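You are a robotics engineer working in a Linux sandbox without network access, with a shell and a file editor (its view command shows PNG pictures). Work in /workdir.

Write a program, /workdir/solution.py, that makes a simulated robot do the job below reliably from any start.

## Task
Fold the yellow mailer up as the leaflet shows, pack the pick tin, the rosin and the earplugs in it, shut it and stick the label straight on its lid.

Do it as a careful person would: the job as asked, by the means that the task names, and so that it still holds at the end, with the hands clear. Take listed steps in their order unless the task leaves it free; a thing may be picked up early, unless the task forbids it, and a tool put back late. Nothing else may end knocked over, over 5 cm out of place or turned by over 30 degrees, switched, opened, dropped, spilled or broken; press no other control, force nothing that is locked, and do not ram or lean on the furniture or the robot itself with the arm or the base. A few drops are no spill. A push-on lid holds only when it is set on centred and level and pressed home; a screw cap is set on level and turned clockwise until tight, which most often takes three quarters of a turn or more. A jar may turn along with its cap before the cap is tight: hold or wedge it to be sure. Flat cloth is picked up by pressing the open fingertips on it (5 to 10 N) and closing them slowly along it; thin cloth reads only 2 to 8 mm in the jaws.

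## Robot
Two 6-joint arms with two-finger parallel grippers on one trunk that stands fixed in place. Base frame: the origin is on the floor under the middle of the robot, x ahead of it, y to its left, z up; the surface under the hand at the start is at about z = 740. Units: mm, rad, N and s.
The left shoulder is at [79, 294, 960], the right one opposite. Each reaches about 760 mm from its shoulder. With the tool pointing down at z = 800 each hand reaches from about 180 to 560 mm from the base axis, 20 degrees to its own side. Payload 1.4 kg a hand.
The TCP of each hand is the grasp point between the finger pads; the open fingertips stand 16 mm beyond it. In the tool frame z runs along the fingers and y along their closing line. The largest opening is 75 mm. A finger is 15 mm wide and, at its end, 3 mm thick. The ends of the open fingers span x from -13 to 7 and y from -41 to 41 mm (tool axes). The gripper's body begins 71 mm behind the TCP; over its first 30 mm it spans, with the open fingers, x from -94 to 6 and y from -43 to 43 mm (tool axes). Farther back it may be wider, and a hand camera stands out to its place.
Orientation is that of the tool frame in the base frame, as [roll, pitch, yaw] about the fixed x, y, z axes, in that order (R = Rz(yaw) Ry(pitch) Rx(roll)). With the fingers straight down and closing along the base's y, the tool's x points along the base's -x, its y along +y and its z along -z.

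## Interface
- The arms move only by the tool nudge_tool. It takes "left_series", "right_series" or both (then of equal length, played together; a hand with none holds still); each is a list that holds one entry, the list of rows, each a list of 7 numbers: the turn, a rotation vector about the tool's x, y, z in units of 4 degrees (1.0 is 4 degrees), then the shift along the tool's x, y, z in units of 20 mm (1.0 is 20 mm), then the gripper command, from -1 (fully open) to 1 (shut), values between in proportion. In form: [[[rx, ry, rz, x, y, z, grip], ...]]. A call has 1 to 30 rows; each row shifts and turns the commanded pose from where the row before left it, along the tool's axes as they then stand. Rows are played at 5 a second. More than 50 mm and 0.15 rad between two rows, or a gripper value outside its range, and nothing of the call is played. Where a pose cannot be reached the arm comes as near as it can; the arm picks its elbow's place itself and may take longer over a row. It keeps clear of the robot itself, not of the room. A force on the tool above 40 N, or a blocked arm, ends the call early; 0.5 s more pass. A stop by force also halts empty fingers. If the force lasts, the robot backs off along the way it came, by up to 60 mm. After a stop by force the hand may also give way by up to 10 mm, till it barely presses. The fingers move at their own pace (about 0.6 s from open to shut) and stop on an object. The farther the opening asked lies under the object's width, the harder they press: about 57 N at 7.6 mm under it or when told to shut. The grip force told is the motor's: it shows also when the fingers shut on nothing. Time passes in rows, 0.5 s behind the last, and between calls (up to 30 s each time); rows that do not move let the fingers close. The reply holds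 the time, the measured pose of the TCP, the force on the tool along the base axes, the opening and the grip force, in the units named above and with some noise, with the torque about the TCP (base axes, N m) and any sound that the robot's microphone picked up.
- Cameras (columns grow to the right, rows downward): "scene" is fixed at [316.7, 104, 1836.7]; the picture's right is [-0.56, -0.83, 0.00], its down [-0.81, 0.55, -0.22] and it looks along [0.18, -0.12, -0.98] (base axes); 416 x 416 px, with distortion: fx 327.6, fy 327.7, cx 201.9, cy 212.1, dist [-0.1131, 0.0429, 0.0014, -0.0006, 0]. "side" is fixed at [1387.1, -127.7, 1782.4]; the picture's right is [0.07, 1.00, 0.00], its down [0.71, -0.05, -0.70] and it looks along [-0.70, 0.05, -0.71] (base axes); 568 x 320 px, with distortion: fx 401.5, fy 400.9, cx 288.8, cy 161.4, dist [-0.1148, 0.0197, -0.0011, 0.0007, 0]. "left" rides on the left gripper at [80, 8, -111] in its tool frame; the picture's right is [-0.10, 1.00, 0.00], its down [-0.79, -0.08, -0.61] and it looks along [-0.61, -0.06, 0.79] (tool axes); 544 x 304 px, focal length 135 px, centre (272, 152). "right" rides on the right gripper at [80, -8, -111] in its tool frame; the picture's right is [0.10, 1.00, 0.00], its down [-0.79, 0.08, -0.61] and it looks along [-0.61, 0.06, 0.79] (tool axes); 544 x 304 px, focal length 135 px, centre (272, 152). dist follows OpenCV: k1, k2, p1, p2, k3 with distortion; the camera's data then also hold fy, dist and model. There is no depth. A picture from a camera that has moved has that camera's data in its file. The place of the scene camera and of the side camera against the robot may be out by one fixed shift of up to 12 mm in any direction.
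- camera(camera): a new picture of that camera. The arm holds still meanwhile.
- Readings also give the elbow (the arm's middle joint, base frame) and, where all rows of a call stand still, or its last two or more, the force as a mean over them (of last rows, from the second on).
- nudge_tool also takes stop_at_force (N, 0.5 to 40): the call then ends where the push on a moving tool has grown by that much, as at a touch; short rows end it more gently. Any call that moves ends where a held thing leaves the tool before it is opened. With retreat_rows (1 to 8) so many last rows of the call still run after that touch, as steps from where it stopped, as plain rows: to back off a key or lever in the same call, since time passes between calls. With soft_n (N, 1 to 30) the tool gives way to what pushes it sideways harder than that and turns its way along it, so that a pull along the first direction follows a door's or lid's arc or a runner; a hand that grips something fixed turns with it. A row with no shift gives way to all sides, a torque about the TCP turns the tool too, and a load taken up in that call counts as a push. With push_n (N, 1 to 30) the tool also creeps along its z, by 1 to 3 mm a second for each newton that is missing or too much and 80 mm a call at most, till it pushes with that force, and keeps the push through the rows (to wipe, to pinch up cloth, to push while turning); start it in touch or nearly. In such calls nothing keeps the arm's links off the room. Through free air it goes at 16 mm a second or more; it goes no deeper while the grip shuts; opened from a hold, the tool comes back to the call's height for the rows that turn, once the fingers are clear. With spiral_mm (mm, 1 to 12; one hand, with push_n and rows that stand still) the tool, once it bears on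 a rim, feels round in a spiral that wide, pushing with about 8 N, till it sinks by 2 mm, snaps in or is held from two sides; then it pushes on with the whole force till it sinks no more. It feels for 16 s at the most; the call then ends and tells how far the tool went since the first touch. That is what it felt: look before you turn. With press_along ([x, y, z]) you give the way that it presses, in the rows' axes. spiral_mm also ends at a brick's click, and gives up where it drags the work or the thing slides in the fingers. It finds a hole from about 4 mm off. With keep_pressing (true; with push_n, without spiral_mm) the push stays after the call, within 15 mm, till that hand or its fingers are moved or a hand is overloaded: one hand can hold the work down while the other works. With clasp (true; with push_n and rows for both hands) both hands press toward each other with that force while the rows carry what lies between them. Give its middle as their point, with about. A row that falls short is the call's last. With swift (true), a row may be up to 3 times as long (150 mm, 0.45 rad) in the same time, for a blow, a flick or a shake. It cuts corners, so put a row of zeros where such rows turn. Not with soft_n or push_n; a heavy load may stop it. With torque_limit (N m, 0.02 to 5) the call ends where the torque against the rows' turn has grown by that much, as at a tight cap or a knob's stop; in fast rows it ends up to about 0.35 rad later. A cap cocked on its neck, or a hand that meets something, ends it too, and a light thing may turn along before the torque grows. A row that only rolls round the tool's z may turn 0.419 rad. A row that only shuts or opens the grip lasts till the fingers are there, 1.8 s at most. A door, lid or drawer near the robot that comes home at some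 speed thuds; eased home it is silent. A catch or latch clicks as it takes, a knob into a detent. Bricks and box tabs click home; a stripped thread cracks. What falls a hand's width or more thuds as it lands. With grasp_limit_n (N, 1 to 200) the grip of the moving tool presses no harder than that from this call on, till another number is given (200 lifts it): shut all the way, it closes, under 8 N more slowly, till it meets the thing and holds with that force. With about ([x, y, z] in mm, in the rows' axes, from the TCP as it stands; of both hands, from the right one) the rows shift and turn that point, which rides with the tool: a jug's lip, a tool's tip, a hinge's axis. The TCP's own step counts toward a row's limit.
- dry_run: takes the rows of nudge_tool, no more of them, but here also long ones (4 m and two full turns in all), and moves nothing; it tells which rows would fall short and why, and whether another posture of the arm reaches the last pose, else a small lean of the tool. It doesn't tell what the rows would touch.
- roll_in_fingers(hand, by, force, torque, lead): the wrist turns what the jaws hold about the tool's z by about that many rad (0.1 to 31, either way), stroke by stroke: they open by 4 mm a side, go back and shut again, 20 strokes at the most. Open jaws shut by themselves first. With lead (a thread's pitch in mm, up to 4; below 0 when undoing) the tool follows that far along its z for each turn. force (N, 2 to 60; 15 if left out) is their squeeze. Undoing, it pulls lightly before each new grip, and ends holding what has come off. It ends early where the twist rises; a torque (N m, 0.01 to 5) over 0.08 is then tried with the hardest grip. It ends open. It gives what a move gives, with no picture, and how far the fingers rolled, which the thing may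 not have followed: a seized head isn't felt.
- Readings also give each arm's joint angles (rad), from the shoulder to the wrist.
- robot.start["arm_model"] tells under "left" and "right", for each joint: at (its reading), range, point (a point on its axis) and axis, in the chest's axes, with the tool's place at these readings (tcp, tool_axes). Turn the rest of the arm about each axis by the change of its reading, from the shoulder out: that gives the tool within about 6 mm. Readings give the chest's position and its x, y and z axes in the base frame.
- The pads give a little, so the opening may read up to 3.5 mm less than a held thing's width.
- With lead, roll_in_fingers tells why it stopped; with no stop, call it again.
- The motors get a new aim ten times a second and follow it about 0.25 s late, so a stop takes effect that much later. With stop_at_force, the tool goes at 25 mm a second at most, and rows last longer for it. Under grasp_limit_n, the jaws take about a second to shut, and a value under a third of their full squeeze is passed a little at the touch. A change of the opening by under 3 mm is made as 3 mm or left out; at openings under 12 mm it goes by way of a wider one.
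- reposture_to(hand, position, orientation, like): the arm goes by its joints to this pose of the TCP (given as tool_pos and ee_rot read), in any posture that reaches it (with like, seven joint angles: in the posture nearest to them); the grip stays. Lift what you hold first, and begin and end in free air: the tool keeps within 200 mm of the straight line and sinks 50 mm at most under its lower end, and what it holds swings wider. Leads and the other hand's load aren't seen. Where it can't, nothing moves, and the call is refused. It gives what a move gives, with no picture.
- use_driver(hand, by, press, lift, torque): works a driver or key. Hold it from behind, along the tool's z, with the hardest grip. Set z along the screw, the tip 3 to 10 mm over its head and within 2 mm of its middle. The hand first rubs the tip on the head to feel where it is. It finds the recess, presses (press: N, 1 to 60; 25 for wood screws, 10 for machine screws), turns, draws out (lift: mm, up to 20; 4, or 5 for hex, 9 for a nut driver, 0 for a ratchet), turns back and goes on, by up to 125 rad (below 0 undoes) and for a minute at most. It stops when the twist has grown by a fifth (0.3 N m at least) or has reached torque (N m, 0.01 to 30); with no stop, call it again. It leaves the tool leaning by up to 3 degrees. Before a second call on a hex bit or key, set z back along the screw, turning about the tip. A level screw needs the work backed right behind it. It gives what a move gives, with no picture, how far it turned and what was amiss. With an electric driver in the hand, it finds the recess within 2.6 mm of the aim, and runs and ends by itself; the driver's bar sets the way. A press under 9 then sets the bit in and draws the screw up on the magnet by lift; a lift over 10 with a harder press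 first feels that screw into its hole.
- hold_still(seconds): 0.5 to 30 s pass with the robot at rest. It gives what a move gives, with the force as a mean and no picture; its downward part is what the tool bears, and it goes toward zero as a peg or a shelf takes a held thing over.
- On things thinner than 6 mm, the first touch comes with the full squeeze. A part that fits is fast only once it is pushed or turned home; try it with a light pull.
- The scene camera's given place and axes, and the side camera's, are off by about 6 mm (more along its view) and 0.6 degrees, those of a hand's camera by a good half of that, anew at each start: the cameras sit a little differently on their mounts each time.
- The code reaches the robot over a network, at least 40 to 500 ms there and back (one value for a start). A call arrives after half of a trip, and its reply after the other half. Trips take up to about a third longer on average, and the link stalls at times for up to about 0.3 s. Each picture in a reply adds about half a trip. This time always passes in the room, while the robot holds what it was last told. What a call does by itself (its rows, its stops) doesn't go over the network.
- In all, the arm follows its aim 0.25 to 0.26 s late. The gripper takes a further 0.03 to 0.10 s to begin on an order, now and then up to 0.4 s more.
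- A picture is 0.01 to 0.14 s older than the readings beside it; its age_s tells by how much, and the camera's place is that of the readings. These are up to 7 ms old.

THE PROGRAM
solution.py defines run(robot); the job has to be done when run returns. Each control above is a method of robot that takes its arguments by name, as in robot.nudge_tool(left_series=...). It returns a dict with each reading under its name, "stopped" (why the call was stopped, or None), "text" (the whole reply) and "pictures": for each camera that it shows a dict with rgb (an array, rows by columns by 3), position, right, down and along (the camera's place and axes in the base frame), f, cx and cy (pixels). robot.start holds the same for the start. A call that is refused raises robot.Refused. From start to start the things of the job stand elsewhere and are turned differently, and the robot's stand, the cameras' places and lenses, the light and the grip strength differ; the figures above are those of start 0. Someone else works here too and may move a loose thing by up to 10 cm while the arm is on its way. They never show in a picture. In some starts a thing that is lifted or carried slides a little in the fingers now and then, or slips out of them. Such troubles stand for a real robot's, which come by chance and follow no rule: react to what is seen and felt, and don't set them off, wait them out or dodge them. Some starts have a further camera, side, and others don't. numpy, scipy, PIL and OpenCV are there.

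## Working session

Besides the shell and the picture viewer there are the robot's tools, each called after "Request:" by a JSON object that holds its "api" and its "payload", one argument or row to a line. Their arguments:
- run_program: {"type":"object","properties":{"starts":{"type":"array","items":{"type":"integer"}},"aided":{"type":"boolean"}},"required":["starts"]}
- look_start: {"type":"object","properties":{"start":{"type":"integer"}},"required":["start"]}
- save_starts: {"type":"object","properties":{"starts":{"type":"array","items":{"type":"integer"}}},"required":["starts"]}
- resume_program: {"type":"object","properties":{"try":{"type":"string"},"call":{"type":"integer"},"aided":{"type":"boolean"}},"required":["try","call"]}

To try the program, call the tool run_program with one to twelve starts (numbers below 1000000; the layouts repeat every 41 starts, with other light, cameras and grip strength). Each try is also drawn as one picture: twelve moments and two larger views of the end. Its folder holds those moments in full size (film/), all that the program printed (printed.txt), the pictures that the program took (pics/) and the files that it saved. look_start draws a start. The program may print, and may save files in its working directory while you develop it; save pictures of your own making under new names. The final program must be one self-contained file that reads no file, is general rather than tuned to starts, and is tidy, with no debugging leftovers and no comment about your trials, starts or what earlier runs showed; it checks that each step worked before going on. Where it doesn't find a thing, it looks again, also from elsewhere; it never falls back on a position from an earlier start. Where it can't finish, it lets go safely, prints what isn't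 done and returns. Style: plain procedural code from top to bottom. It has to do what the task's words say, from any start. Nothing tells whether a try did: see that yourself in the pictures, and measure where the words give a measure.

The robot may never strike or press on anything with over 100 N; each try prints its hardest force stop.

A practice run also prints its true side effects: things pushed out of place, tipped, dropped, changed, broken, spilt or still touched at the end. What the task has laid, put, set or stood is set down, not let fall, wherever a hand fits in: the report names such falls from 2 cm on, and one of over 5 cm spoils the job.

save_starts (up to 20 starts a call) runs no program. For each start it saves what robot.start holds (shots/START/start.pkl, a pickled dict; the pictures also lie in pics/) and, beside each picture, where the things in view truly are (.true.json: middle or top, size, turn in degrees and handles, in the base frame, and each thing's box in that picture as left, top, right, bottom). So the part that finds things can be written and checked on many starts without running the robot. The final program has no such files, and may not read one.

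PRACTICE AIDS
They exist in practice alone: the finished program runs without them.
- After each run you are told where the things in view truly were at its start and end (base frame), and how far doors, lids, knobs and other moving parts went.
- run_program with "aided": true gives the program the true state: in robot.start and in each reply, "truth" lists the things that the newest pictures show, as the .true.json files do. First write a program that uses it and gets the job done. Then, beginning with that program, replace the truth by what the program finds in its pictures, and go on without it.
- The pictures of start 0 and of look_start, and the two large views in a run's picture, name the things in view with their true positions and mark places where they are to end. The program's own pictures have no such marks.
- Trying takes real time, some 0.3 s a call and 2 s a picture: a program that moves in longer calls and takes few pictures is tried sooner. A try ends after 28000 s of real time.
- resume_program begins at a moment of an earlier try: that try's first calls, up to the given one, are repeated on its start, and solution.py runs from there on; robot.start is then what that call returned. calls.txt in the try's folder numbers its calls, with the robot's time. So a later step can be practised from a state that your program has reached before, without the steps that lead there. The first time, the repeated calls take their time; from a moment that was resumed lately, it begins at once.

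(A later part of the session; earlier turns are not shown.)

```bash
cd /workdir; cat src/20_vision.py
```

```text
# ---------------------------------------------------------------- the mailer
# Its frame: origin on the table under the middle of the bottom, x toward the lid, y to the left.

CARD = 3.0
DEPTH, WIDTH, HEIGHT = 59.0, 103.4, 74.0    # from the middle to the bottom's creases; height of a wall
LID = 115.6                                 # from the lid's crease to that of the tuck flap

Panel = namedtuple('Panel', 'parent crease outward outline')


def cut_blank():
    """The panels of the flat blank, each after the one that it hangs on."""
    def mirrored(half):
        return half + [(x, -y) for x, y in reversed(half)]

    panels = {
        'bottom': Panel(None, None, None, mirrored([(-DEPTH, WIDTH), (DEPTH, WIDTH)])),
        'front': Panel('bottom', (-DEPTH, 0), (-1, 0), mirrored([(-132.5, 11), (-132.5, 100), (-DEPTH, 100)])),
        'back': Panel('bottom', (DEPTH, 0), (1, 0), mirrored([(DEPTH, 100), (132.7, 100)])),
        'lid': Panel('back', (132.7, 0), (1, 0), mirrored([(132.7, 92), (248.3, 92)])),
        'tuck': Panel('lid', (248.3, 0), (1, 0), mirrored([(248.3, 87), (296, 87), (310, 81), (315, 68)]))}
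    ear = [(62, 100), (62, 151), (66, 155), (115, 155), (128.5, 131), (131, 100)]
    wing = [(137, 92), (139.5, 108), (149, 125), (165, 142), (184, 156), (219, 156), (241, 92)]
    for hand, side in SIDE.items():
        for name, parent, outline in (
                ('front ear', 'front', [(-x, y) for x, y in ear]), ('back ear', 'back', ear), ('wing', 'lid', wing),
                ('outer', 'bottom', [(-60, WIDTH), (-60, 177.4), (60, 177.4), (60, WIDTH)]),
                ('rim', hand + ' outer', [(-58, 177.4), (-58, 184.1), (58, 184.1), (58, 177.4)]),
                ('inner', hand + ' rim', [(-56, 184.1), (-53.5, 257), (53.5, 257), (56, 184.1)])):
            outline = [(x, side * y) for x, y in outline]
            panels[f'{hand} {name}'] = Panel(parent, (0, outline[0][1]), (0, side), outline)
    return panels


PANELS = cut_blank()
CREASES = list(PANELS)[1:]


def flat_mailer(x, y, yaw):
    return {'x': x, 'y': y, 'yaw': yaw, **dict.fromkeys(CREASES, 0.0)}


def unfold(mailer):
    """For each panel, the turn and shift that take its place in the blank to its place in the room."""
    frames = {'bottom': (rot_z(mailer['yaw']), vec(mailer['x'], mailer['y'], TABLE + CARD / 2))}
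    for name in CREASES:
        panel = PANELS[name]
        rot, shift = frames[panel.parent]
        bend = turn((panel.outward[1], -panel.outward[0], 0), np.radians(mailer[name]))
        pivot = vec(*panel.crease, 0)
        frames[name] = rot @ bend, shift + rot @ (pivot - bend @ pivot)
    return frames


def on_panel(name, x, y, z=0, mailer=None):
    """The place in the room of a point of the blank; z is its height over the card's middle."""
    rot, shift = unfold(mailer or S.mailer)[name]
    return shift + rot @ (x, y, z)


def edge_samples():
    """Points along the panels' edges: panel number, place in the blank, direction out of the panel."""
    numbers, points, normals = [], [], []
    for number, panel in enumerate(PANELS.values()):
        corners = np.array(panel.outline, float)
        for start, end in zip(corners, np.roll(corners, -1, axis=0)):
            length = np.linalg.norm(end - start)
            normal = vec(end[1] - start[1], start[0] - end[0]) / length
            normal *= np.sign(normal @ (start - corners.mean(axis=0)))
            count = int(length / 6) if length > 12 and abs(start[0] + 132.5) + abs(length - 22) > 1 else 0
            for share in (np.arange(count) + 0.5) / max(count, 1):
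                numbers.append(number)
                points.append([*(start + share * (end - start)), 0])
                normals.append([*normal, 0])
    return np.array(numbers), np.array(points), np.array(normals)


EDGE_PANEL, EDGE_POINT, EDGE_NORMAL = edge_samples()


def placed(mailer, numbers, points):
    rots, shifts = map(np.array, zip(*unfold(mailer).values()))
    return np.einsum('nij,nj->ni', rots[numbers], points) + shifts[numbers]


def card_hits(mailer, origin, targets):
    """For rays from origin through the targets, the share of the way at which each panel is met."""
    hits = np.full((len(PANELS), len(targets)), np.inf)
    for number, (name, (rot, shift)) in enumerate(unfold(mailer).items()):
        start, way = (origin - shift) @ rot, (targets - origin) @ rot
        share = -start[2] / np.where(np.abs(way[:, 2]) < 1e-9, 1e-9, way[:, 2])
        corners = np.array(PANELS[name].outline, float)
        sides = np.roll(corners, -1, axis=0) - corners
        offsets = (start[:2] + share[:, None] * way[:, :2])[:, None] - corners
        cross = sides[:, 0] * offsets[..., 1] - sides[:, 1] * offsets[..., 0]
        inside = ((cross >= 0).all(axis=1) | (cross <= 0).all(axis=1)) & (share > 0)
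        hits[number, inside] = share[inside]
    return hits


# ---------------------------------------------------------------- pictures

def develop(camera, picture):
    """A picture with its camera's data and with maps of brightness and of yellow."""
    view = SimpleNamespace(camera=camera, rgb=picture['rgb'].astype(np.float32), lens=picture.get('dist'),
                           focus=vec(picture['f'], picture.get('fy', picture['f'])),
                           centre=vec(picture['cx'], picture['cy']))
    axes = np.array([picture['right'], picture['down'], picture['along']]).T
    view.place, view.axes = np.array(picture['position']), Rotation.from_matrix(axes).as_matrix()
    red, green, blue = np.moveaxis(view.rgb, 2, 0)
    view.bright, view.chroma = (red + green) / 2, (red + green) / 2 - blue
    view.yellow = (view.chroma > 0.5 * view.bright + 5) & (green > 0.6 * red) & (green < 1.1 * red)
    if camera in HANDS:
        tcp, rot = read_pose(camera)
        view.joints, view.seat = read_joints(camera), (rot.T @ (view.place - tcp), rot.T @ view.axes)
        view.place, view.axes = camera_pose(view, S.arm[camera].offset, S.arm[camera].mount)
    return view


def camera_pose(view, offset, mount):
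    tcp, rot, _ = forward(view.camera, view.joints + offset)
    return tcp + rot @ (view.seat[0] + mount[:3]), rot @ from_vector(mount[3:]) @ view.seat[1]


def snap(camera):
    return develop(camera, S.robot.camera(camera=camera)['pictures'][camera])


def project(view, points, pose=None):
    place, axes = pose or (view.place, view.axes)
    local = (points - place) @ axes
    flat = local[..., :2] / np.maximum(local[..., 2:], 1e-3)
    if view.lens is not None:
        square = np.minimum((flat ** 2).sum(axis=-1, keepdims=True), 1.5)
        flat = flat * (1 + view.lens[0] * square + view.lens[1] * square ** 2)
    return (flat * view.focus + view.centre).clip(-5000, 5000)


def sample(image, pixels):
    return map_coordinates(image, [pixels[..., 1], pixels[..., 0]], output=np.float32, order=1, cval=np.nan)


def peak(strength, steps, reach):
    """For each line of samples, where its strongest edge lies, and how strong it is."""
    best = (strength / (1 + (steps / reach) ** 2)).argmax(axis=1)
    weight = strength ** 2 * (np.abs(np.arange(len(steps)) - best[:, None]) <= 2)
    return (weight * steps).sum(axis=1) / (weight.sum(axis=1) + 1e-9), strength[np.arange(len(best)), best]


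def least_squares(residual, start, spread, scale, rounds=4):
    """Robust fit of parameters that are known to lie near zero by about spread; also gives their doubt."""
    values = start
    for _ in range(rounds):
        miss = residual(values)
        slope = np.array([residual(values + step) - miss for step in np.diag(spread * 1e-3)]).T * 1e3
        weight = 1 / (1 + (miss / scale) ** 2) / scale ** 2
        normal = slope.T @ (slope * weight[:, None]) + np.eye(len(values))
        values = values - spread * np.linalg.solve(normal, slope.T @ (weight * miss) + values / spread)
    return values, spread * np.sqrt(np.diag(np.linalg.inv(normal)))


def outline_in(view, mailer, pose=None):
    """The mailer's visible edge points: their numbers, places in the blank, pixels, outward directions
    in the picture, and whether more card lies behind them."""
    place, axes = pose or (view.place, view.axes)
    middle = placed(mailer, EDGE_PANEL, EDGE_POINT)
    out, up = (placed(mailer, EDGE_PANEL, EDGE_POINT + way) - middle for way in (EDGE_NORMAL, UP))
    along = np.cross(out, up)
    across = unit(np.cross(along, middle - place))
    across *= np.sign((across * out).sum(axis=1))[:, None]
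    lift = np.sign(((place - middle) * up).sum(axis=1))[:, None] * CARD / 2
    points = middle + up * lift
    pixels = project(view, points, pose)
    tangent = unit(project(view, points + along, pose) - pixels)
    normal = project(view, points + across, pose) - pixels
    normal = unit(normal - tangent * (normal * tangent).sum(axis=1)[:, None])
    distance = np.linalg.norm(points - place, axis=1)
    hidden = (card_hits(mailer, place, points) < 1 - 6 / distance).any(axis=0)
    beyond = card_hits(mailer, place, points + across * (2 + distance[:, None] / 100)).min(axis=0)
    height, width = view.bright.shape
    keep = (~hidden & (np.abs(beyond - 1) * distance > 8) & ((points - place) @ axes[:, 2] > 20)
            & (pixels > 3).all(axis=1) & (pixels < (width - 4, height - 4)).all(axis=1))
    return EDGE_PANEL[keep], (EDGE_POINT + UP * lift)[keep], pixels[keep], normal[keep], np.isfinite(beyond[keep])


def match_outline(view, mailer, reach, pose=None):
    """Find the mailer's silhouette within reach pixels of where it is expected."""
    numbers, points, pixels, normals, backed = outline_in(view, mailer, pose)
    steps = np.arange(-reach - 2, reach + 3.1, 0.5)
    lines = pixels[:, None] + normals[:, None] * steps[:, None]
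    chroma, bright = sample(view.chroma, lines), sample(view.bright, lines)
    yellow = sample(view.yellow, lines) > 0.5
    border = yellow[:, :-10] & ~yellow[:, 10:] & (bright[:, 10:] > 0.4 * bright[:, :-10])
    fall = np.nan_to_num(chroma[:, 3:-7] - chroma[:, 5:-5]).clip(0)
    best = (fall * border / (1 + (steps[4:-6] / reach) ** 2)).argmax(axis=1)
    weight = fall ** 2 * (np.abs(np.arange(fall.shape[1]) - best[:, None]) <= 2)
    shift = (weight * steps[4:-6]).sum(axis=1) / (weight.sum(axis=1) + 1e-9)
    good = ~backed & ((fall * border).max(axis=1) > 8)
    return numbers[good], points[good], (pixels + normals * shift[:, None])[good], normals[good]


def fit_camera(view, mailer):
    """Where the camera must be for its picture to show this mailer; None if it does not."""
    def moved(change):
        return view.place + change[:3], from_vector(change[3:]) @ view.axes

    def residual(change):
        return ((project(view, points, moved(change)) - pixels) * normals).sum(axis=1)

    change = np.zeros(6)
    for reach in (20, 12, 7, 4, 2.5):
        numbers, points, pixels, normals = match_outline(view, mailer, reach, moved(change))
        if len(points) < 50:
            return None
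        points = placed(mailer, numbers, points)
        change, _ = least_squares(residual, change, vec(30, 30, 30, 0.1, 0.1, 0.1), reach / 4)
    return moved(change) if np.median(np.abs(residual(change))) < 0.6 else None


def top_view(view, image, height, step):
    """An image laid out on the plane at this height: rows along x from 0, columns along y from -700."""
    x, y = np.meshgrid(np.arange(0, 900, step), np.arange(-700, 700, step), indexing='ij')
    return sample(image, project(view, np.dstack([x, y, np.full(x.shape, height)])))


def best_place(votes, step, outlines, yaws, border):
    """Where in a top view a shape has most votes for it and most against in the border around it.
    outlines gives its polygons for a yaw. Gives the score, up to 1, and x, y and yaw."""
    best = (-1, 0, 0, 0)
    for yaw in yaws:
        polygons = outlines(yaw)
        half = int((max(np.abs(polygon).max() for polygon in polygons) + border) / step) + 2
        shape = np.zeros((2 * half + 1, 2 * half + 1), np.float32)
        for polygon in polygons:
            cv2.fillPoly(shape, [np.round(polygon[:, 1::-1] / step + half).astype(np.int32)], 1)
        pattern = 2 * shape - cv2.dilate(shape, np.ones((2 * border // step + 1,) * 2))
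        padded = cv2.copyMakeBorder(votes.astype(np.float32), half, half, half, half, cv2.BORDER_CONSTANT)
        _, score, _, (column, row) = cv2.minMaxLoc(cv2.matchTemplate(padded, pattern, cv2.TM_CCORR))
        best = max(best, (score / np.abs(pattern).sum(), row * step, column * step - 700, yaw))
    return best


def yellow_votes(view):
    return np.nan_to_num(top_view(view, np.where(view.yellow, 1, -1.0 * (view.bright > 60)), TABLE, 5))


def find_blank(views):
    """The rough place of the flat blank, and how well it fits there."""
    def outlines(yaw):
        return [np.array(panel.outline) @ rot_z(yaw)[:2, :2].T for panel in PANELS.values()]

    score, *place = best_place(np.sign(sum(map(yellow_votes, views))), 5, outlines, range(-180, 180, 3), 25)
    return score, flat_mailer(*place)


def fit_arms(views, mailer):
    """Find the joints' zero errors and the cameras' seats from views of the flat blank.
    Gives the blank's place and the share of the views that agree."""
    def residual(values):
        shift, misses = vec(*values[24:26], 0), []
        for view, (place, axes) in seen:
            own = values[:12] if view.camera == 'left' else values[12:24]
            model, facing = camera_pose(view, own[:6], own[6:])
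            place, axes = middle + shift + rot_z(values[26]) @ (place - middle), rot_z(values[26]) @ axes
            misses += [place - model + 170 * (axes - facing)[:, 2], 250 * to_vector(axes @ facing.T)]
        return np.concatenate(misses)

    middle = vec(mailer['x'], mailer['y'], 0)
    seen = [(view, pose) for view in views if (pose := fit_camera(view, mailer))]
    if min(sum(view.camera == hand for view, _ in seen) for hand in HANDS) < 4:
        return mailer, 0
    own = [0.02, 0.015, 0.015, 0.03, 0.03, 0.03, 2, 2, 2, 0.007, 0.007, 0.007]
    values, spread = np.zeros(27), vec(*own, *own, 30, 30, 5)
    for scale in (20, 5, 1.5):
        values, _ = least_squares(residual, values, spread, scale, rounds=2)
    for hand, own in zip(HANDS, (values[:12], values[12:24])):
        S.arm[hand].goal = S.arm[hand].goal + own[:6] - S.arm[hand].offset
        S.arm[hand].offset, S.arm[hand].mount = own[:6], own[6:]
    agree = np.mean(np.abs(residual(values)).reshape(-1, 6).max(axis=1) < 6)
    return flat_mailer(*(vec(mailer['x'], mailer['y'], mailer['yaw']) + values[24:])), agree


def track(views, creases=(), reaches=(14, 8, 4, 2.5), mailer=None):
    """Fit the mailer's place and these creases to the views. Gives the fit and the doubt of each value."""
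    def changed(values):
        return {**mailer, **{name: mailer[name] + value for name, value in zip(names, values)}}

    def residual(values):
        state = changed(values)
        return np.concatenate([((project(view, placed(state, numbers, points)) - pixels) * normals).sum(axis=1)
                               for view, (numbers, points, pixels, normals) in zip(views, matches)])

    mailer, names = mailer or S.mailer, ['x', 'y', 'yaw', *creases]
    values, spread = np.zeros(len(names)), vec(8, 8, 3, *[6] * len(creases))
    for reach in reaches:
        matches = [match_outline(view, changed(values), reach) for view in views]
        values, doubt = least_squares(residual, values, spread, max(1, reach / 3), rounds=2)
    return changed(values), dict(zip(names, doubt))
```

```bash
cd /workdir; cat src/25_paths.py src/30_survey.py src/35_things.py src/38_observe.py
```

```text
# ---------------------------------------------------------------- ways through free air

FINGER = [(0, 2, 10, 6), (-8, 3, -2, 9), (-2, 5, -18, 9), (-20, 4, -14, 9), (-34, 6, -28, 10), (-6, 9, -38, 13),
          (-50, 9, -42, 12), (-28, 12, -52, 15), (-2, 13, -58, 14), (-68, 12, -56, 14), (-88, 13, -62, 13)]
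RAIL = [(x, y, -82, 16) for x in (-82, -56, -32, -6) for y in (-37, -12, 12, 37)]
MOTORS = [(-44, 0, -112, 34), (-44, 0, -140, 34), (-44, 0, -168, 34)]
CAMERA = [(82, 0, -112, 22), (52, 0, -120, 12), (28, 0, -122, 12), (2, 0, -122, 14)]

Box = namedtuple('Box', 'middle yaw size')
STAND = Box(vec(0, 0, 825), 0, (320, 900, 50))


def arm_balls(hand):
    """Balls that fill an arm's shape: for each joint, the centres and radii of those that it carries."""
    arm = S.arm[hand]
    shoulder, elbow, wrist, hinge = arm.points[1:5]
    knee = wrist + 0.97 * turn(arm.axes[3], 0.24) @ (elbow - wrist)
    fingers = [(x, side * (y + arm.opening / 2), z, radius) for x, y, z, radius in FINGER for side in (1, -1)]
    balls = np.array(fingers + RAIL + MOTORS + CAMERA + arm.load, float)
    return {1: (np.linspace(shoulder, elbow, 7), np.full(7, 44)), 2: (np.linspace(knee, wrist, 8), np.full(8, 38)),
            3: (np.array([hinge + 30 * arm.axes[4], (wrist + hinge) / 2]), np.full(2, 38)),
            5: (arm.tcp + balls[:, :3] @ arm.rot.T, balls[:, 3])}


def balls_at(hand, postures):
    """The balls' centres for each of these postures, and their radii."""
    arm, balls = S.arm[hand], arm_balls(hand)
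    rot, shift, centres = np.eye(3)[None], np.zeros((1, 3)), []
    for joint, angles in enumerate((np.atleast_2d(postures) - arm.at).T):
        pivot = rot @ arm.points[joint] + shift
        rot = rot @ Rotation.from_rotvec(np.outer(angles, arm.axes[joint])).as_matrix()
        shift = pivot - rot @ arm.points[joint]
        if joint in balls:
            centres.append(balls[joint][0] @ rot.transpose(0, 2, 1) + shift[:, None])
    return np.concatenate(centres, axis=1), np.concatenate([radii for _, radii in balls.values()])


def card_distance(points, mailer, skip=()):
    """How far the points are from the mailer; 80 stands for more."""
    distance = np.full(points.shape[:-1], 80.0)
    for name, (rot, shift) in unfold(mailer).items():
        local, corners = (points - shift) @ rot, np.array(PANELS[name].outline, float)
        near = np.linalg.norm(local - local.clip((*corners.min(axis=0), 0), (*corners.max(axis=0), 0)), axis=-1) < 80
        if name not in skip and near.any():
            sides, offsets = np.roll(corners, -1, axis=0) - corners, local[near][:, None, :2] - corners
            cross = sides[:, 0] * offsets[..., 1] - sides[:, 1] * offsets[..., 0]
            shares = ((offsets * sides).sum(axis=-1) / (sides ** 2).sum(axis=-1)).clip(0, 1)
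            beside = np.linalg.norm(offsets - shares[..., None] * sides, axis=-1).min(axis=1)
            beside[(cross >= 0).all(axis=1) | (cross <= 0).all(axis=1)] = 0
            distance[near] = np.minimum(distance[near], np.hypot(beside, local[near][:, 2]) - CARD / 2)
    return distance


def box_distance(points, box):
    local = (points - box.middle) @ rot_z(box.yaw)
    return np.linalg.norm((np.abs(local) - np.array(box.size) / 2).clip(0), axis=-1)


def room(hand, postures, skip=()):
    """For each posture, how far the arm keeps from all around it that is not named in skip."""
    centres, radii = balls_at(hand, postures)
    others, sizes = balls_at(OTHER[hand], S.arm[OTHER[hand]].goal)
    gaps = [(cdist(centres.reshape(-1, 3), others[0]) - sizes).min(axis=1).reshape(centres.shape[:2]),
            card_distance(centres, S.mailer, skip), centres[..., 2] - TABLE + 100 * ('table' in skip)]
    gaps += [box_distance(centres, box) for name, box in S.things.items() if name not in skip]
    return (np.min(gaps, axis=0) - radii).min(axis=1)


def stations(start, end, step):
    return np.linspace(start, end, int(np.linalg.norm((end - start) * vec(1.3, 1, 1, 1, 1, 1)) / step) + 2)


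def route(hand, end):
    """The postures of a short way to the end that keeps clear of everything."""
    arm, chance = S.arm[hand], np.random.default_rng(1)
    ends = np.array([arm.goal, end])
    tight, places = room(hand, ends), balls_at(hand, ends)[0]

    def is_clear(postures, margin):
        away = np.linalg.norm(balls_at(hand, postures)[0][:, None] - places, axis=-1).mean(axis=-1)
        return room(hand, postures) > np.minimum(margin, (tight - 2 + away * margin / 150).min(axis=1))

    if is_clear(stations(*ends, 0.04), 25).all():
        return [end]
    nodes = [*ends, joints_for(hand, home(hand))]
    for posture in ends:
        tcp, rot, _ = forward(hand, posture)
        for back, up, out in itertools.product((0, 50, 110), (0, 50, 120), (0, 100)):
            point = tcp + rot @ TIP - back * rot[:, 2] + (0, SIDE[hand] * out, up)
            nodes.append(joints_for(hand, Way(point, rot), posture))
    nodes = np.array([node for node in nodes if node is not None])
    for margin in (25, 18, 12, 6):
        blend = chance.random((80, 1))
        more = blend * chance.choice(nodes, 80) + (1 - blend) * chance.choice(nodes, 80) + chance.normal(0, 0.2, (80, 6))
        nodes = np.vstack([nodes, more.clip(*joint_range(hand))])
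        usable = np.vstack([ends, nodes[2:][is_clear(nodes[2:], margin)]])
        lengths = cdist(usable, usable) + 0.3
        for _ in range(150):
            before, path = dijkstra(lengths, indices=1, return_predecessors=True)[1], [0]
            while before[path[-1]] >= 0:
                path.append(before[path[-1]])
            if path[-1] != 1:
                break
            blocked = next(((a, b) for a, b in zip(path, path[1:])
                            if not is_clear(stations(usable[a], usable[b], 0.04), margin).all()), None)
            if blocked is None:
                return usable[path[1:]]
            lengths[blocked] = lengths[blocked[::-1]] = 0
    raise Mishap(f'the {hand} hand finds no free way')


def travel(hand, way, jaws=None, rest=0):
    """Go round all that is in the way; the jaws take their opening on the way."""
    arm, end = S.arm[hand], joints_for(hand, way)
    if end is None:
        raise Mishap(f'the {hand} hand cannot reach {np.round(way.point)}')
    if jaws is not None:
        arm.opening = jaws
    aims = []
    for posture in route(hand, end):
        aims += aims[-1:] + [aim_for(hand, q, np.zeros(3), TIP) for q in stations(arm.goal, posture, 0.12)[1:]]
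    play({hand: aims}, rest)


# ---------------------------------------------------------------- getting one's bearings

EYE, GAZE = vec(80, 0, -111), vec(-0.61, 0, 0.79)   # a hand camera's place and axis in the tool frame


def hand_tool(hand, yaw=0, tilt=0, roll=0, spin=0):
    """The orientation for the left hand, or its mirror image for the right."""
    side = SIDE[hand]
    return tool(side * yaw, tilt, side * roll, side * spin)


def home(hand):
    return Way(vec(260, SIDE[hand] * 330, 960), hand_tool(hand, 0, 10))


def looking_at(target, rot, distance):
    return Way(np.array(target, float), rot, tip=EYE + distance * GAZE)


def look(hand, way, jaws=None):
    (travel if hasattr(S, 'mailer') else swing)(hand, way, jaws=jaws, rest=1)
    return snap(hand)


def survey():
    """Find the blank and learn from it how far each arm is from where it reads."""
    for attempt in range(4):
        play({hand: plan_swing(hand, [home(hand)]) for hand in HANDS})
        views = [snap('scene')] * (attempt > 0)
        for hand in HANDS:
            views.append(look(hand, Way(vec(330, SIDE[hand] * (170 - 30 * attempt), 960), hand_tool(hand, -25))))
            swing(hand, home(hand))
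        score, mailer = find_blank(views)
        if score < 0.45:
            continue
        target, views = on_panel('bottom', 30, 0, mailer=mailer), []
        for hand in HANDS:
            for *angles, aside in ((-30, 0, 0, 0, 0), (-20, 10, 0, 70, 0), (-20, 15, -30, 90, 60), (0, 10, -45, 0, -40),
                                   (-40, 30, 0, -30, 0), (-30, 10, 0, -80, 0), (-30, -15, 0, 0, 100)):
                rot = hand_tool(hand, *angles)
                distance = (TABLE + 95 - target[2] + (rot @ (EYE - TIP))[2]) / -(rot @ GAZE)[2]
                for nearer in (0, 50, 100, 150):
                    way = looking_at(target + (0, SIDE[hand] * (aside + nearer), 0), rot, min(distance, 330))
                    way = way._replace(point=way.point + UP * max(0, distance - 330) * -(rot @ GAZE)[2])
                    if joints_for(hand, way, slack=1) is not None:
                        views.append(look(hand, way))
                        break
            swing(hand, home(hand))
        mailer, agree = fit_arms(views, mailer)
        if agree > 0.85:
            S.mailer = mailer
            return
    raise GiveUp('the flat mailer was not found')


# ---------------------------------------------------------------- the things to pack and the label

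ITEMS = {'rosin': (72, 44, 16), 'earplugs': (74, 46, 17), 'pick tin': (95, 57, 16)}
LABEL, FEEDER = (90, 64, 0), (124, 124, 76)
LABEL_HEIGHT = 75


def tint(view, name):
    """How much each pixel has of a thing's colour, and which pixels are of that colour."""
    red, green, blue = np.moveaxis(view.rgb, 2, 0)
    if name == 'label':
        return blue, blue > 1.15 * np.median(blue[blue > 45])
    own, rest, share = {'pick tin': (red, np.maximum(green, blue), 0.45), 'earplugs': (green, np.maximum(red, blue), 0.2),
                        'rosin': (blue, np.maximum(red, green), 0.2)}[name]
    return own - rest, own - rest > share * own + 6


def corners_of(box):
    """The corners of a box's top."""
    signs = np.array([(1, 1, 1), (-1, 1, 1), (-1, -1, 1), (1, -1, 1)])
    return box.middle + signs * box.size / 2 @ rot_z(box.yaw).T


def fit_top(views, name, box):
    """Fit a thing's top to the edges of its colour. Gives the fit and the share of its edges that agree."""
    def moved(change):
        return Box(box.middle + (*change[:2], 0), box.yaw + change[2], box.size)

    def edge_points(change, along=0.0):
        corners, shares = corners_of(moved(change)), np.linspace(0.2, 0.8, 10)[:, None, None] + along
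        return (corners + shares * (np.roll(corners, -1, axis=0) - corners)).reshape(-1, 3)

    def match(view, reach):
        pixels, (amount, has) = project(view, edge_points(change)), tint(view, name)
        normals = unit(project(view, edge_points(change, 0.01)) - pixels)[:, ::-1] * (1, -1)
        normals *= np.sign(((pixels - pixels.mean(axis=0)) * normals).sum(axis=1))[:, None]
        steps = np.arange(-reach - 1, reach + 1.1, 0.5)
        lines = pixels[:, None] + normals[:, None] * steps[:, None]
        amount, has = sample(amount, lines), sample(has, lines) > 0.5
        fall = np.nan_to_num(amount[:, :-4] - amount[:, 4:]).clip(0) * has[:, :-4]
        shift, strength = peak(fall, steps[2:-2], reach)
        return pixels + normals * shift[:, None], normals * (strength > 8)[:, None]

    def residual(change):
        return np.concatenate([((project(view, edge_points(change)) - pixels) * normals).sum(axis=1)
                               for view, (pixels, normals) in zip(views, matches)])

    change = np.zeros(3)
    for reach in (6, 4, 2.5, 2):
        matches = [match(view, reach) for view in views]
        change, _ = least_squares(residual, change, vec(10, 10, 10), reach / 3, rounds=2)
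    found = np.concatenate([normals.any(axis=1) for _, normals in matches])
    return moved(change), (found & (np.abs(residual(change)) < 1.2)).reshape(len(views), -1).mean(axis=1).max()


def find_thing(views, name, near, within):
    """A thing as these views show it, or None. It is sought within so far of a place on what it lies on."""
    def votes_of(view):
        has = top_view(view, tint(view, name)[1], height, 3) > 0.5
        has = cv2.morphologyEx(has.astype(np.uint8), cv2.MORPH_CLOSE, np.ones((6, 6)))
        bright = top_view(view, view.bright, height, 3) / np.median(view.bright[view.bright > 45])
        return np.where(has, 2, -1.0 * (bright < 0.7 if name == 'label' else bright > 0.45))

    def outlines(yaw):
        return [corners_of(Box(np.zeros(3), yaw, size))]

    size = LABEL if name == 'label' else ITEMS[name]
    height = near[2] + size[2]
    votes = np.sign(sum(map(votes_of, views)))
    rows, columns = np.indices(votes.shape)
    votes[np.hypot(3 * rows - near[0], 3 * columns - 700 - near[1]) > within + 60] = 0
    score, x, y, yaw = best_place(votes, 3, outlines, range(-90, 90, 6), 12)
    box, agree = fit_top(views, name, Box(vec(x, y, height - size[2] / 2), yaw, size))
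    S.dbg = score, agree
    return box._replace(yaw=wrap(box.yaw, 180)) if score > 0.62 and agree > 0.6 else None


# ---------------------------------------------------------------- looking at the work

def lookout(hand):
    return Way(vec(max(S.mailer['x'], 330) - 40, S.mailer['y'] + SIDE[hand] * 215, TABLE + 160), hand_tool(hand, -10, 5))


def observe(*changed):
    """Look at the mailer with the free hands; changed names the creases that may be far from what is expected."""
    for hand in HANDS:
        if not S.arm[hand].holding:
            travel(hand, lookout(hand), OPEN, rest=1)
    views = [snap(camera) for camera in (*HANDS, 'scene')]
    S.mailer = track(views[:2], changed)[0]
    return views


def seek(name, places, floor=TABLE):
    """Find a thing, looking down from one of these places after the other."""
    hand = 'right' if name == 'label' else 'left'
    for x, y in places:
        rot = hand_tool(hand, 0, np.clip((x - 400) / 8, -15, 20))
        view = look(hand, Way(vec(x, y, floor + 110), rot), OPEN)
        box = find_thing([view], name, vec(x, y, floor), 220)
        if box and np.hypot(*(box.middle[:2] - (x, y))) > 70:
            x, y = box.middle[:2]
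            view = look(hand, Way(vec(max(x, 250), y, floor + 110), rot), OPEN)
            box = find_thing([view], name, vec(x, y, floor), 60)
        if box:
            return box
    raise GiveUp(f'the {name} was not found')


def seek_item(name):
    known = [S.things.pop(name).middle[:2].clip((250, -600), 600)] if name in S.things else []
    S.things[name] = seek(name, known + [(380, 290), (260, 320), (520, 300), (400, 430), (400, 170), (560, 160)])
    return S.things[name]


def seek_label():
    known = [S.label.middle[:2]] if hasattr(S, 'label') else []
    S.label = seek('label', known + [(380, -420), (380, -300), (330, -520), (480, -450)], TABLE + LABEL_HEIGHT)
    middle = S.label.middle + rot_z(S.label.yaw) @ (38, 0, -LABEL_HEIGHT / 2)
    S.things.update(feeder=Box(middle, S.label.yaw, FEEDER), label=S.label)
```

```bash
cd /workdir; cat src/40_fold.py
```

```text
# ---------------------------------------------------------------- holding and sliding

def spot(x, y, z=0):
    """The place in the room of a point in the mailer's frame."""
    return vec(S.mailer['x'], S.mailer['y'], TABLE) + along(x, y, z)


def along(x, y, z=0):
    """A direction of the mailer's frame in the room."""
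    return rot_z(S.mailer['yaw']) @ (x, y, z)


def facing(hand, *angles):
    """A hand's orientation in the mailer's frame."""
    return rot_z(S.mailer['yaw']) @ hand_tool(hand, *angles)


def lowest_corner(rot, y=0):
    """The corner of the fingertips that touches first from above."""
    return TIP + (-5 * np.clip(rot[2, 0] / 0.1, -1, 1), y, 0)


def backed_off(way, by):
    return Way(way.point - by * way.rot[:, 2], way.rot, tip=way.tip)


def raised(way, by, down=0):
    return way._replace(point=way.point + by * UP, force=way.force - down * UP)


def together(ways, step=30, rest=0):
    play({hand: plan(hand, ways[hand], step) for hand in ways}, rest)


def press(ways, force, jaws):
    """Come down with these hands and keep pressing."""
    for hand, way in ways.items():
        travel(hand, raised(way, 35), jaws)
        S.arm[hand].holding = way
    together({hand: [raised(way, 10)] for hand, way in ways.items()}, step=20)
    together({hand: [raised(way, 0, min(3, force)), raised(way, 0, force)] for hand, way in ways.items()}, step=4, rest=1)


def hold(hand, point, rot, force, jaws=SHUT):
    press({hand: Way(point, rot, tip=lowest_corner(rot))}, force, jaws)


def lean(hand, force):
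    """Change the force of a hand that holds the mailer down."""
    move(hand, S.arm[hand].holding._replace(force=force), step=4, rest=1)


def let_go(*hands):
    ways = {hand: S.arm[hand].holding for hand in hands}
    ways = {hand: way._replace(point=where(hand, way.tip).point * (1, 1, 0) + way.point * UP)
            for hand, way in ways.items()}
    together({hand: [way] for hand, way in ways.items()}, rest=1)
    together({hand: [raised(way, 10), raised(way, 35)] for hand, way in ways.items()})
    for hand in hands:
        S.arm[hand].holding = None


def withdraw():
    """Open both hands a little and draw them back from whatever they were doing."""
    for hand in HANDS:
        with contextlib.suppress(Mishap):
            take_over(hand)
            S.arm[hand].holding, S.arm[hand].load = None, []
            set_jaws(hand, min(OPEN, opening(hand) + 14), grasp_limit_n=200)
            if room(hand, S.arm[hand].goal)[0] < 15:
                move(hand, raised(backed_off(where(hand), 45), 10), step=10)


def achieve(what, is_done, step, *creases, tries=4):
    """Take a step, look at these creases, and take it again until it is seen to have worked."""
    for _ in range(tries):
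        if is_done():
            return
        try:
            step()
        except Mishap as trouble:
            print(f'{what}: {trouble}')
            withdraw()
        observe(*creases)
    if not is_done():
        raise GiveUp(what)


def pose():
    return vec(*(S.mailer[name] for name in ('x', 'y', 'yaw')))


def slide(points, *poses):
    """Slide the mailer through these poses under the fingertips of both hands."""
    def fingertip(hand):
        return Way(spot(*points[hand]), rot_z(S.mailer['yaw'] - middle) @ hand_tool(hand, 0, 0, -10))

    middle = (S.mailer['yaw'] + poses[-1][2]) / 2
    press({hand: fingertip(hand) for hand in HANDS}, 7, SHUT)
    ways = {hand: [] for hand in HANDS}
    for start, end in zip([pose(), *poses], poses):
        for between in np.linspace(start, end, 2 + int(np.linalg.norm((end - start) * (1, 1, 4)) / 8))[1:]:
            S.mailer.update(zip(('x', 'y', 'yaw'), between))
            for hand in HANDS:
                before, way = S.arm[hand].holding, fingertip(hand)
                S.arm[hand].holding = way
                ways[hand].append(way._replace(force=2.5 * unit(way.point - before.point) - 7 * UP))
    together(ways, rest=1)
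    for _ in range(4):
        miss = {hand: (spot(*points[hand]) - where(hand).point) * (1, 1, 0) for hand in HANDS}
        if max(map(np.linalg.norm, miss.values())) < 3:
            break
        ways = {hand: [ways[hand][-1]._replace(point=ways[hand][-1].point + miss[hand])] for hand in HANDS}
        together(ways, step=6, rest=1)
    let_go(*HANDS)


def palm_on_wall(hand, down=0, height=80, cock=0):
    """The gripper's body on top of a side wall that stands between its fingers."""
    return Way(spot(-44, SIDE[hand] * (100 + 0.3 * cock), height - 62), facing(hand, 0, 40, cock), -down * UP,
               vec(6, 0, -71) - 62 * facing(hand, 0, 40)[2])


def drag(hand, target):
    """Move the open box by a finished side wall."""
    travel(hand, palm_on_wall(hand, height=170), 40)
    move(hand, palm_on_wall(hand, height=90), step=12, rest=1)
    set_jaws(hand, SHUT)
    S.mailer.update(zip(('x', 'y', 'yaw'), target))
    move(hand, palm_on_wall(hand, height=91), step=8, rest=1)
    settle(hand, 3)
    set_jaws(hand, 40)
    move(hand, palm_on_wall(hand, height=170), step=15)


def put_at(x, y, yaw, within=(14, 4.5)):
    """Bring the mailer to this place, in the way that suits how far it is folded."""
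    target = vec(x, y, yaw)
    for _ in range(3):
        if np.hypot(*(pose() - target)[:2]) < within[0] and abs(S.mailer['yaw'] - yaw) < within[1]:
            return
        if S.mailer['lid'] > 80:
            slide({hand: (0, SIDE[hand] * 75, HEIGHT) for hand in HANDS}, target)
        elif S.latched:
            drag(S.latched[0], target)
        elif max(S.mailer[hand + ' outer'] for hand in HANDS) > 15:
            return
        elif S.mailer['back'] > 15:
            slide({hand: (0, SIDE[hand] * (225 if S.mailer[hand + ' inner'] < 8 else 140), CARD) for hand in HANDS}, target)
        else:
            across = rot_z(-(S.mailer['yaw'] + yaw) / 2)
            slide({hand: across @ (0, SIDE[hand] * 115, CARD) for hand in HANDS}, pose() * (1, 0, 1) + (0, y, 0), target)
        observe()


# ---------------------------------------------------------------- front and back wall

def on_arc(name, x, y, angle):
    """With a crease at this angle: a point of its panel, the way out from the crease and the way it folds."""
    rot, shift = unfold({**S.mailer, name: angle})[name]
    return shift + rot @ (x, y, 0), rot @ (*PANELS[name].outward, 0), rot[:, 2]


def pry(hand, name, x, y, to, tilt=0):
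    """Raise a flat panel by its edge. The pad of the outer finger first lifts it a little by friction,
    then takes it again further up the pad and bends it over."""
    def at_edge(angle, push, bend=0.0, tilt=0, depth=0, gap=0):
        rot = facing(hand, 0, tilt, -10)
        point, outward, normal = on_arc(name, x, y, angle)
        tip = lowest_corner(rot, SIDE[hand] * 25) + depth * rot[2]
        return Way(point - CARD / 2 * normal + gap * outward, rot, bend * normal - push * outward, tip)

    floor = 0
    if S.mailer[name] < 12:
        travel(hand, raised(at_edge(0, 0, gap=8), 40), 50)
        move(hand, raised(at_edge(0, 0, gap=6), 9), step=20, rest=1)
        settle(hand)
        move(hand, raised(at_edge(0, 0, gap=5), 1, down=1), step=2, rest=1)
        floor = where(hand, at_edge(0, 0).tip).point[2] - TABLE
        lean(OTHER[hand], along(0, SIDE[hand] * 4.5, -21))
        for _ in range(5):
            move(hand, raised(at_edge(0, 3), floor, down=1), step=2, rest=1)
            if felt(hand)[2] < 6:
                break
            floor += 0.7
        move(hand, raised(at_edge(0, 9), floor, down=3), step=3, rest=1)
        move(hand, *[at_edge(angle, 9, 1.4) for angle in range(4, 45, 4)], step=10, rest=3)
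        move(hand, at_edge(36, 6, 0.7), at_edge(28, 3), at_edge(24, 0, gap=12), step=8)
    else:
        travel(hand, raised(at_edge(0, 0, gap=20, tilt=tilt), 70), 50)
        lean(OTHER[hand], along(0, SIDE[hand] * 4.5, -21))
    move(hand, at_edge(10, 0, gap=14, tilt=tilt), raised(at_edge(0, 0, gap=10, tilt=tilt), floor + 3), step=8, rest=1)
    move(hand, raised(at_edge(0, 6, tilt=tilt), floor + 3), step=4, rest=1)
    move(hand, *[at_edge(angle, np.interp(angle, (45, 80), (6, 1)), 1.4, tilt, np.interp(angle, (45, 80), (7, 14)))
                 for angle in range(12, to + 1, 4)], step=10, rest=6)
    lean(OTHER[hand], -18 * UP)
    move(hand, *[at_edge(angle, 0, 0, tilt, 14) for angle in range(to - 10, 49, -10)], at_edge(50, 0, tilt=tilt, gap=25),
         step=15)
    S.mailer[name] = 45


# Which hand raises a wall by its ear, where and how askew it pinches, and the ear's angle on the way.
STROKE = (0, 30, 60, 90, 120, 146)
RAISING = {'back': ('left', (108, 124, 0), 23, (42, 38, 27, 8, -10, -15)),
           'front': ('right', (-113, -128, 0), 31, (40, 37, 30, 6, -17, -24))}


def ear_grip(wall, angle, down=0, bend=None):
    """The grip on a wall's ear when the wall stands at this angle."""
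    hand, point, askew, bends = RAISING[wall]
    ear = f'{hand} {wall} ear'
    rot, shift = unfold({**S.mailer, wall: angle, ear: np.interp(angle, STROKE, bends) if bend is None else bend})[ear]
    return Way(shift + rot @ point, rot @ rot_z(-askew) @ hand_tool(hand, roll=-90), -down * UP)


def pinch(hand, grip, jaws, approach=50):
    """Go along the fingers to this grip and shut them on the card."""
    travel(hand, backed_off(grip, approach), jaws)
    move(hand, backed_off(grip, approach - 12), step=6, rest=1)
    settle(hand)
    move(hand, grip, step=7, rest=1)
    set_jaws(hand, SHUT, rest=5)
    if opening(hand) < 1.2:
        raise Mishap('the fingers missed the card')


def raise_wall(wall):
    """Pry up an ear of the wall, pinch it and bend the wall far over by it, so that it stays upright."""
    hand, point, _, _ = RAISING[wall]
    ear, other = f'{hand} {wall} ear', OTHER[hand]
    if wall == 'back':
        put_at(S.work[0], S.work[1], 12 + 0.1 * (S.work[0] - 345) + 0.07 * S.work[1])
    else:
        put_at(400 - 0.22 * S.work[1], S.work[1], 17 + 0.1 * S.work[1])
    if S.mailer[wall] < 20 and S.mailer[ear] < 28:
        hold(other, spot(15 * np.sign(point[0]), SIDE[other] * 5, CARD), facing(other, -70, 35), 18, OPEN)
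        pry(hand, ear, 95 * np.sign(point[0]), SIDE[hand] * 155, 88)
        let_go(other)
        observe(ear)
        if S.mailer[ear] < 28:
            raise Mishap('the ear stayed flat')
    start = max(S.mailer[wall], 0)
    pinch(hand, ear_grip(wall, start, bend=S.mailer[ear]), 26)
    move(hand, *[ear_grip(wall, angle, 3) for angle in np.linspace(start, STROKE[-1], 38)], step=10, rest=1)
    if opening(hand) < 1.2:
        raise Mishap('the ear slipped out')
    wait(12)
    move(hand, *[ear_grip(wall, angle, 3) for angle in range(STROKE[-1], 89, -4)], step=10, rest=1)
    set_jaws(hand, 20)
    S.mailer.update({wall: 84, ear: 5})
    move(hand, backed_off(ear_grip(wall, 90), 45), step=15)


# ---------------------------------------------------------------- ears

# For the ears of each wall: where the fingertips push, and the hand's angles at 0 and at 145 degrees.
TUCKING = {'back': (82, (-15, 5, -60), (15, 20, -60)), 'front': (-77, (-80, 45, 30), (-84, 50, 0))}


def bend_over(hand, name, behind, top):
    """Push a flap far over with the shut fingers and keep it there until its crease has given."""
    start = S.mailer[name]
    travel(hand, backed_off(behind(start - 22), 45), SHUT)
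    move(hand, behind(start - 22), step=12, rest=1)
    move(hand, *[behind(angle, 1.5) for angle in np.linspace(start, top, int((top - start) / 8) + 2)], step=10, rest=2)
    wait(10)
    move(hand, *map(behind, range(top - 10, 64, -12)), backed_off(behind(66), 50), step=15)
    S.mailer[name] = 88


def hold_bottom(hand, force=18):
    hold(hand, spot(-5, SIDE[hand] * (22 if S.latched else 38), CARD), facing(hand, -90, 30), force)


def fold_ear(hand, wall):
    def behind(angle, force=0):
        x, first, last = TUCKING[wall]
        point, _, normal = on_arc(ear, x, SIDE[hand] * 140, angle)
        rot = facing(hand, *(vec(*first) + (vec(*last) - first) * np.clip(angle / 145, 0, 1)))
        return Way(point - 6 * normal, rot, force * normal)

    ear = f'{hand} {wall} ear'
    put_at(398, S.work[1], 0.03 * S.work[1], within=(18, 5))
    hold_bottom(OTHER[hand])
    bend_over(hand, ear, behind, 148)
    let_go(OTHER[hand])


def straighten(wall):
    """Push a leaning wall upright again."""
    def behind(angle, force=0):
        x, y, angles = {'back': (95, 88, (-6, 4, -64)), 'front': (-117, 70, (-80, 35, 32))}[wall]
        point, _, normal = on_arc(wall, x, y, angle)
        return Way(point - 6 * normal, facing('left', *angles), force * normal)

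    start = S.mailer[wall]
    hold_bottom('right')
    travel('left', backed_off(behind(start - 18), 35), SHUT)
    move('left', behind(start - 18), *[behind(angle, 1.3) for angle in np.linspace(start, 93, 5)], step=10, rest=2)
    move('left', behind(66), backed_off(behind(66), 35), step=12)
    S.mailer[wall] = 84
    let_go('right')


# ---------------------------------------------------------------- side walls

def inner_grip(hand, outer, inner, force=0):
    """The grip on an inner wall when it and the outer wall stand at these angles."""
    rot, shift = unfold({**S.mailer, hand + ' outer': outer, hand + ' rim': 0, hand + ' inner': inner})[hand + ' inner']
    return Way(shift + rot @ (-30, SIDE[hand] * 230, 0), rot @ hand_tool(hand, 0, 15, -90),
               force * on_arc(hand + ' outer', 0, 0, outer)[2])


def astride(hand, outer, depth=28, lean=58, jaws=54, push=2.5):
    """Jaws round the fold of a side wall, the outer fingertip on the outer wall at depth under the fold."""
    point, _, normal = on_arc(hand + ' outer', 15, SIDE[hand] * (184 - depth), outer)
    return Way(point - CARD / 2 * normal, facing(hand, 0, 40, -lean), push * normal,
               TIP + (0, SIDE[hand] * jaws / 2, 0), jaws)


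def inner_angle(hand):
    return S.mailer[hand + ' rim'] + S.mailer[hand + ' inner']


def lift_side(hand):
    """Pinch the inner wall and stand the outer wall up by it."""
    outer, inner = max(S.mailer[hand + ' outer'], 0), inner_angle(hand)
    pinch(hand, inner_grip(hand, outer, inner), 40)
    move(hand, *[inner_grip(hand, angle, inner - 0.4 * angle, min(1.5, angle / 10)) for angle in np.linspace(outer, 90, 19)],
         step=10, rest=2)
    wait(8)
    move(hand, *[inner_grip(hand, angle, inner - 0.3 * angle) for angle in range(85, 54, -5)], step=10)
    set_jaws(hand, 30)
    S.mailer[hand + ' outer'] = 48
    move(hand, backed_off(inner_grip(hand, 55, inner - 16), 45), step=15)


def roll_side(hand):
    """Push the outer wall upright and close the jaws round the fold, so that the inner wall rolls in."""
    outer = S.mailer[hand + ' outer']
    travel(hand, backed_off(astride(hand, outer), 80), 54)
    move(hand, astride(hand, outer, push=0), step=10, rest=2)
    move(hand, *[astride(hand, angle) for angle in np.linspace(outer, 90, 8)], step=10, rest=2)
    keys = (28, 58, 54), (34, 40, 50), (42, 15, 46), (52, 0, 34), (58, 0, 27)
    move(hand, *[astride(hand, 90, *between) for start, end in zip(keys, keys[1:])
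                 for between in np.linspace(start, end, 5)[1:]], step=10, rest=2)
    S.mailer.update({f'{hand} {name}': 90 for name in ('outer', 'rim', 'inner')})


def latch(hand):
    """Press the inner wall's tabs into their slots. A tight grip would keep the wall from sinking, so the
    loose jaws are cocked a little more before each press, until the tabs are over the slots and click."""
    clicks = S.clicks
    for cock in (0, 4, 6, 8, 10, 12, 14) * 2:
        with contextlib.suppress(Mishap):
            if cock == 0:
                move(hand, palm_on_wall(hand, height=84), palm_on_wall(hand, 8), jaws=24, step=5, rest=2)
                set_jaws(hand, SHUT)
                set_jaws(hand, 14)
            else:
                move(hand, palm_on_wall(hand, 3, cock=cock), step=4, rest=2)
                move(hand, palm_on_wall(hand, 25, cock=cock), step=4, rest=2)
        if S.clicks > clicks:
            S.latched.append(hand)
            with contextlib.suppress(Mishap):
                move(hand, palm_on_wall(hand, 8), palm_on_wall(hand, 24), jaws=20, step=4, rest=2)
            break
    move(hand, palm_on_wall(hand, height=82), step=6, rest=1)
    set_jaws(hand, 26 if hand in S.latched else 60, rest=2)
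    move(hand, palm_on_wall(hand, height=175), step=15)


def fold_side(hand):
    """Take a side wall one stage on: pry up its inner wall, stand it up, or roll it in."""
    put_at(400, S.work[1], 0.03 * S.work[1], within=(25, 7))
    hold_bottom(OTHER[hand])
    if S.mailer[hand + ' outer'] > 28:
        roll_side(hand)
        latch(hand)
    elif inner_angle(hand) > 32:
        lift_side(hand)
    else:
        pry(hand, hand + ' inner', -10, SIDE[hand] * 257, 112, tilt=28)
    let_go(OTHER[hand])
```

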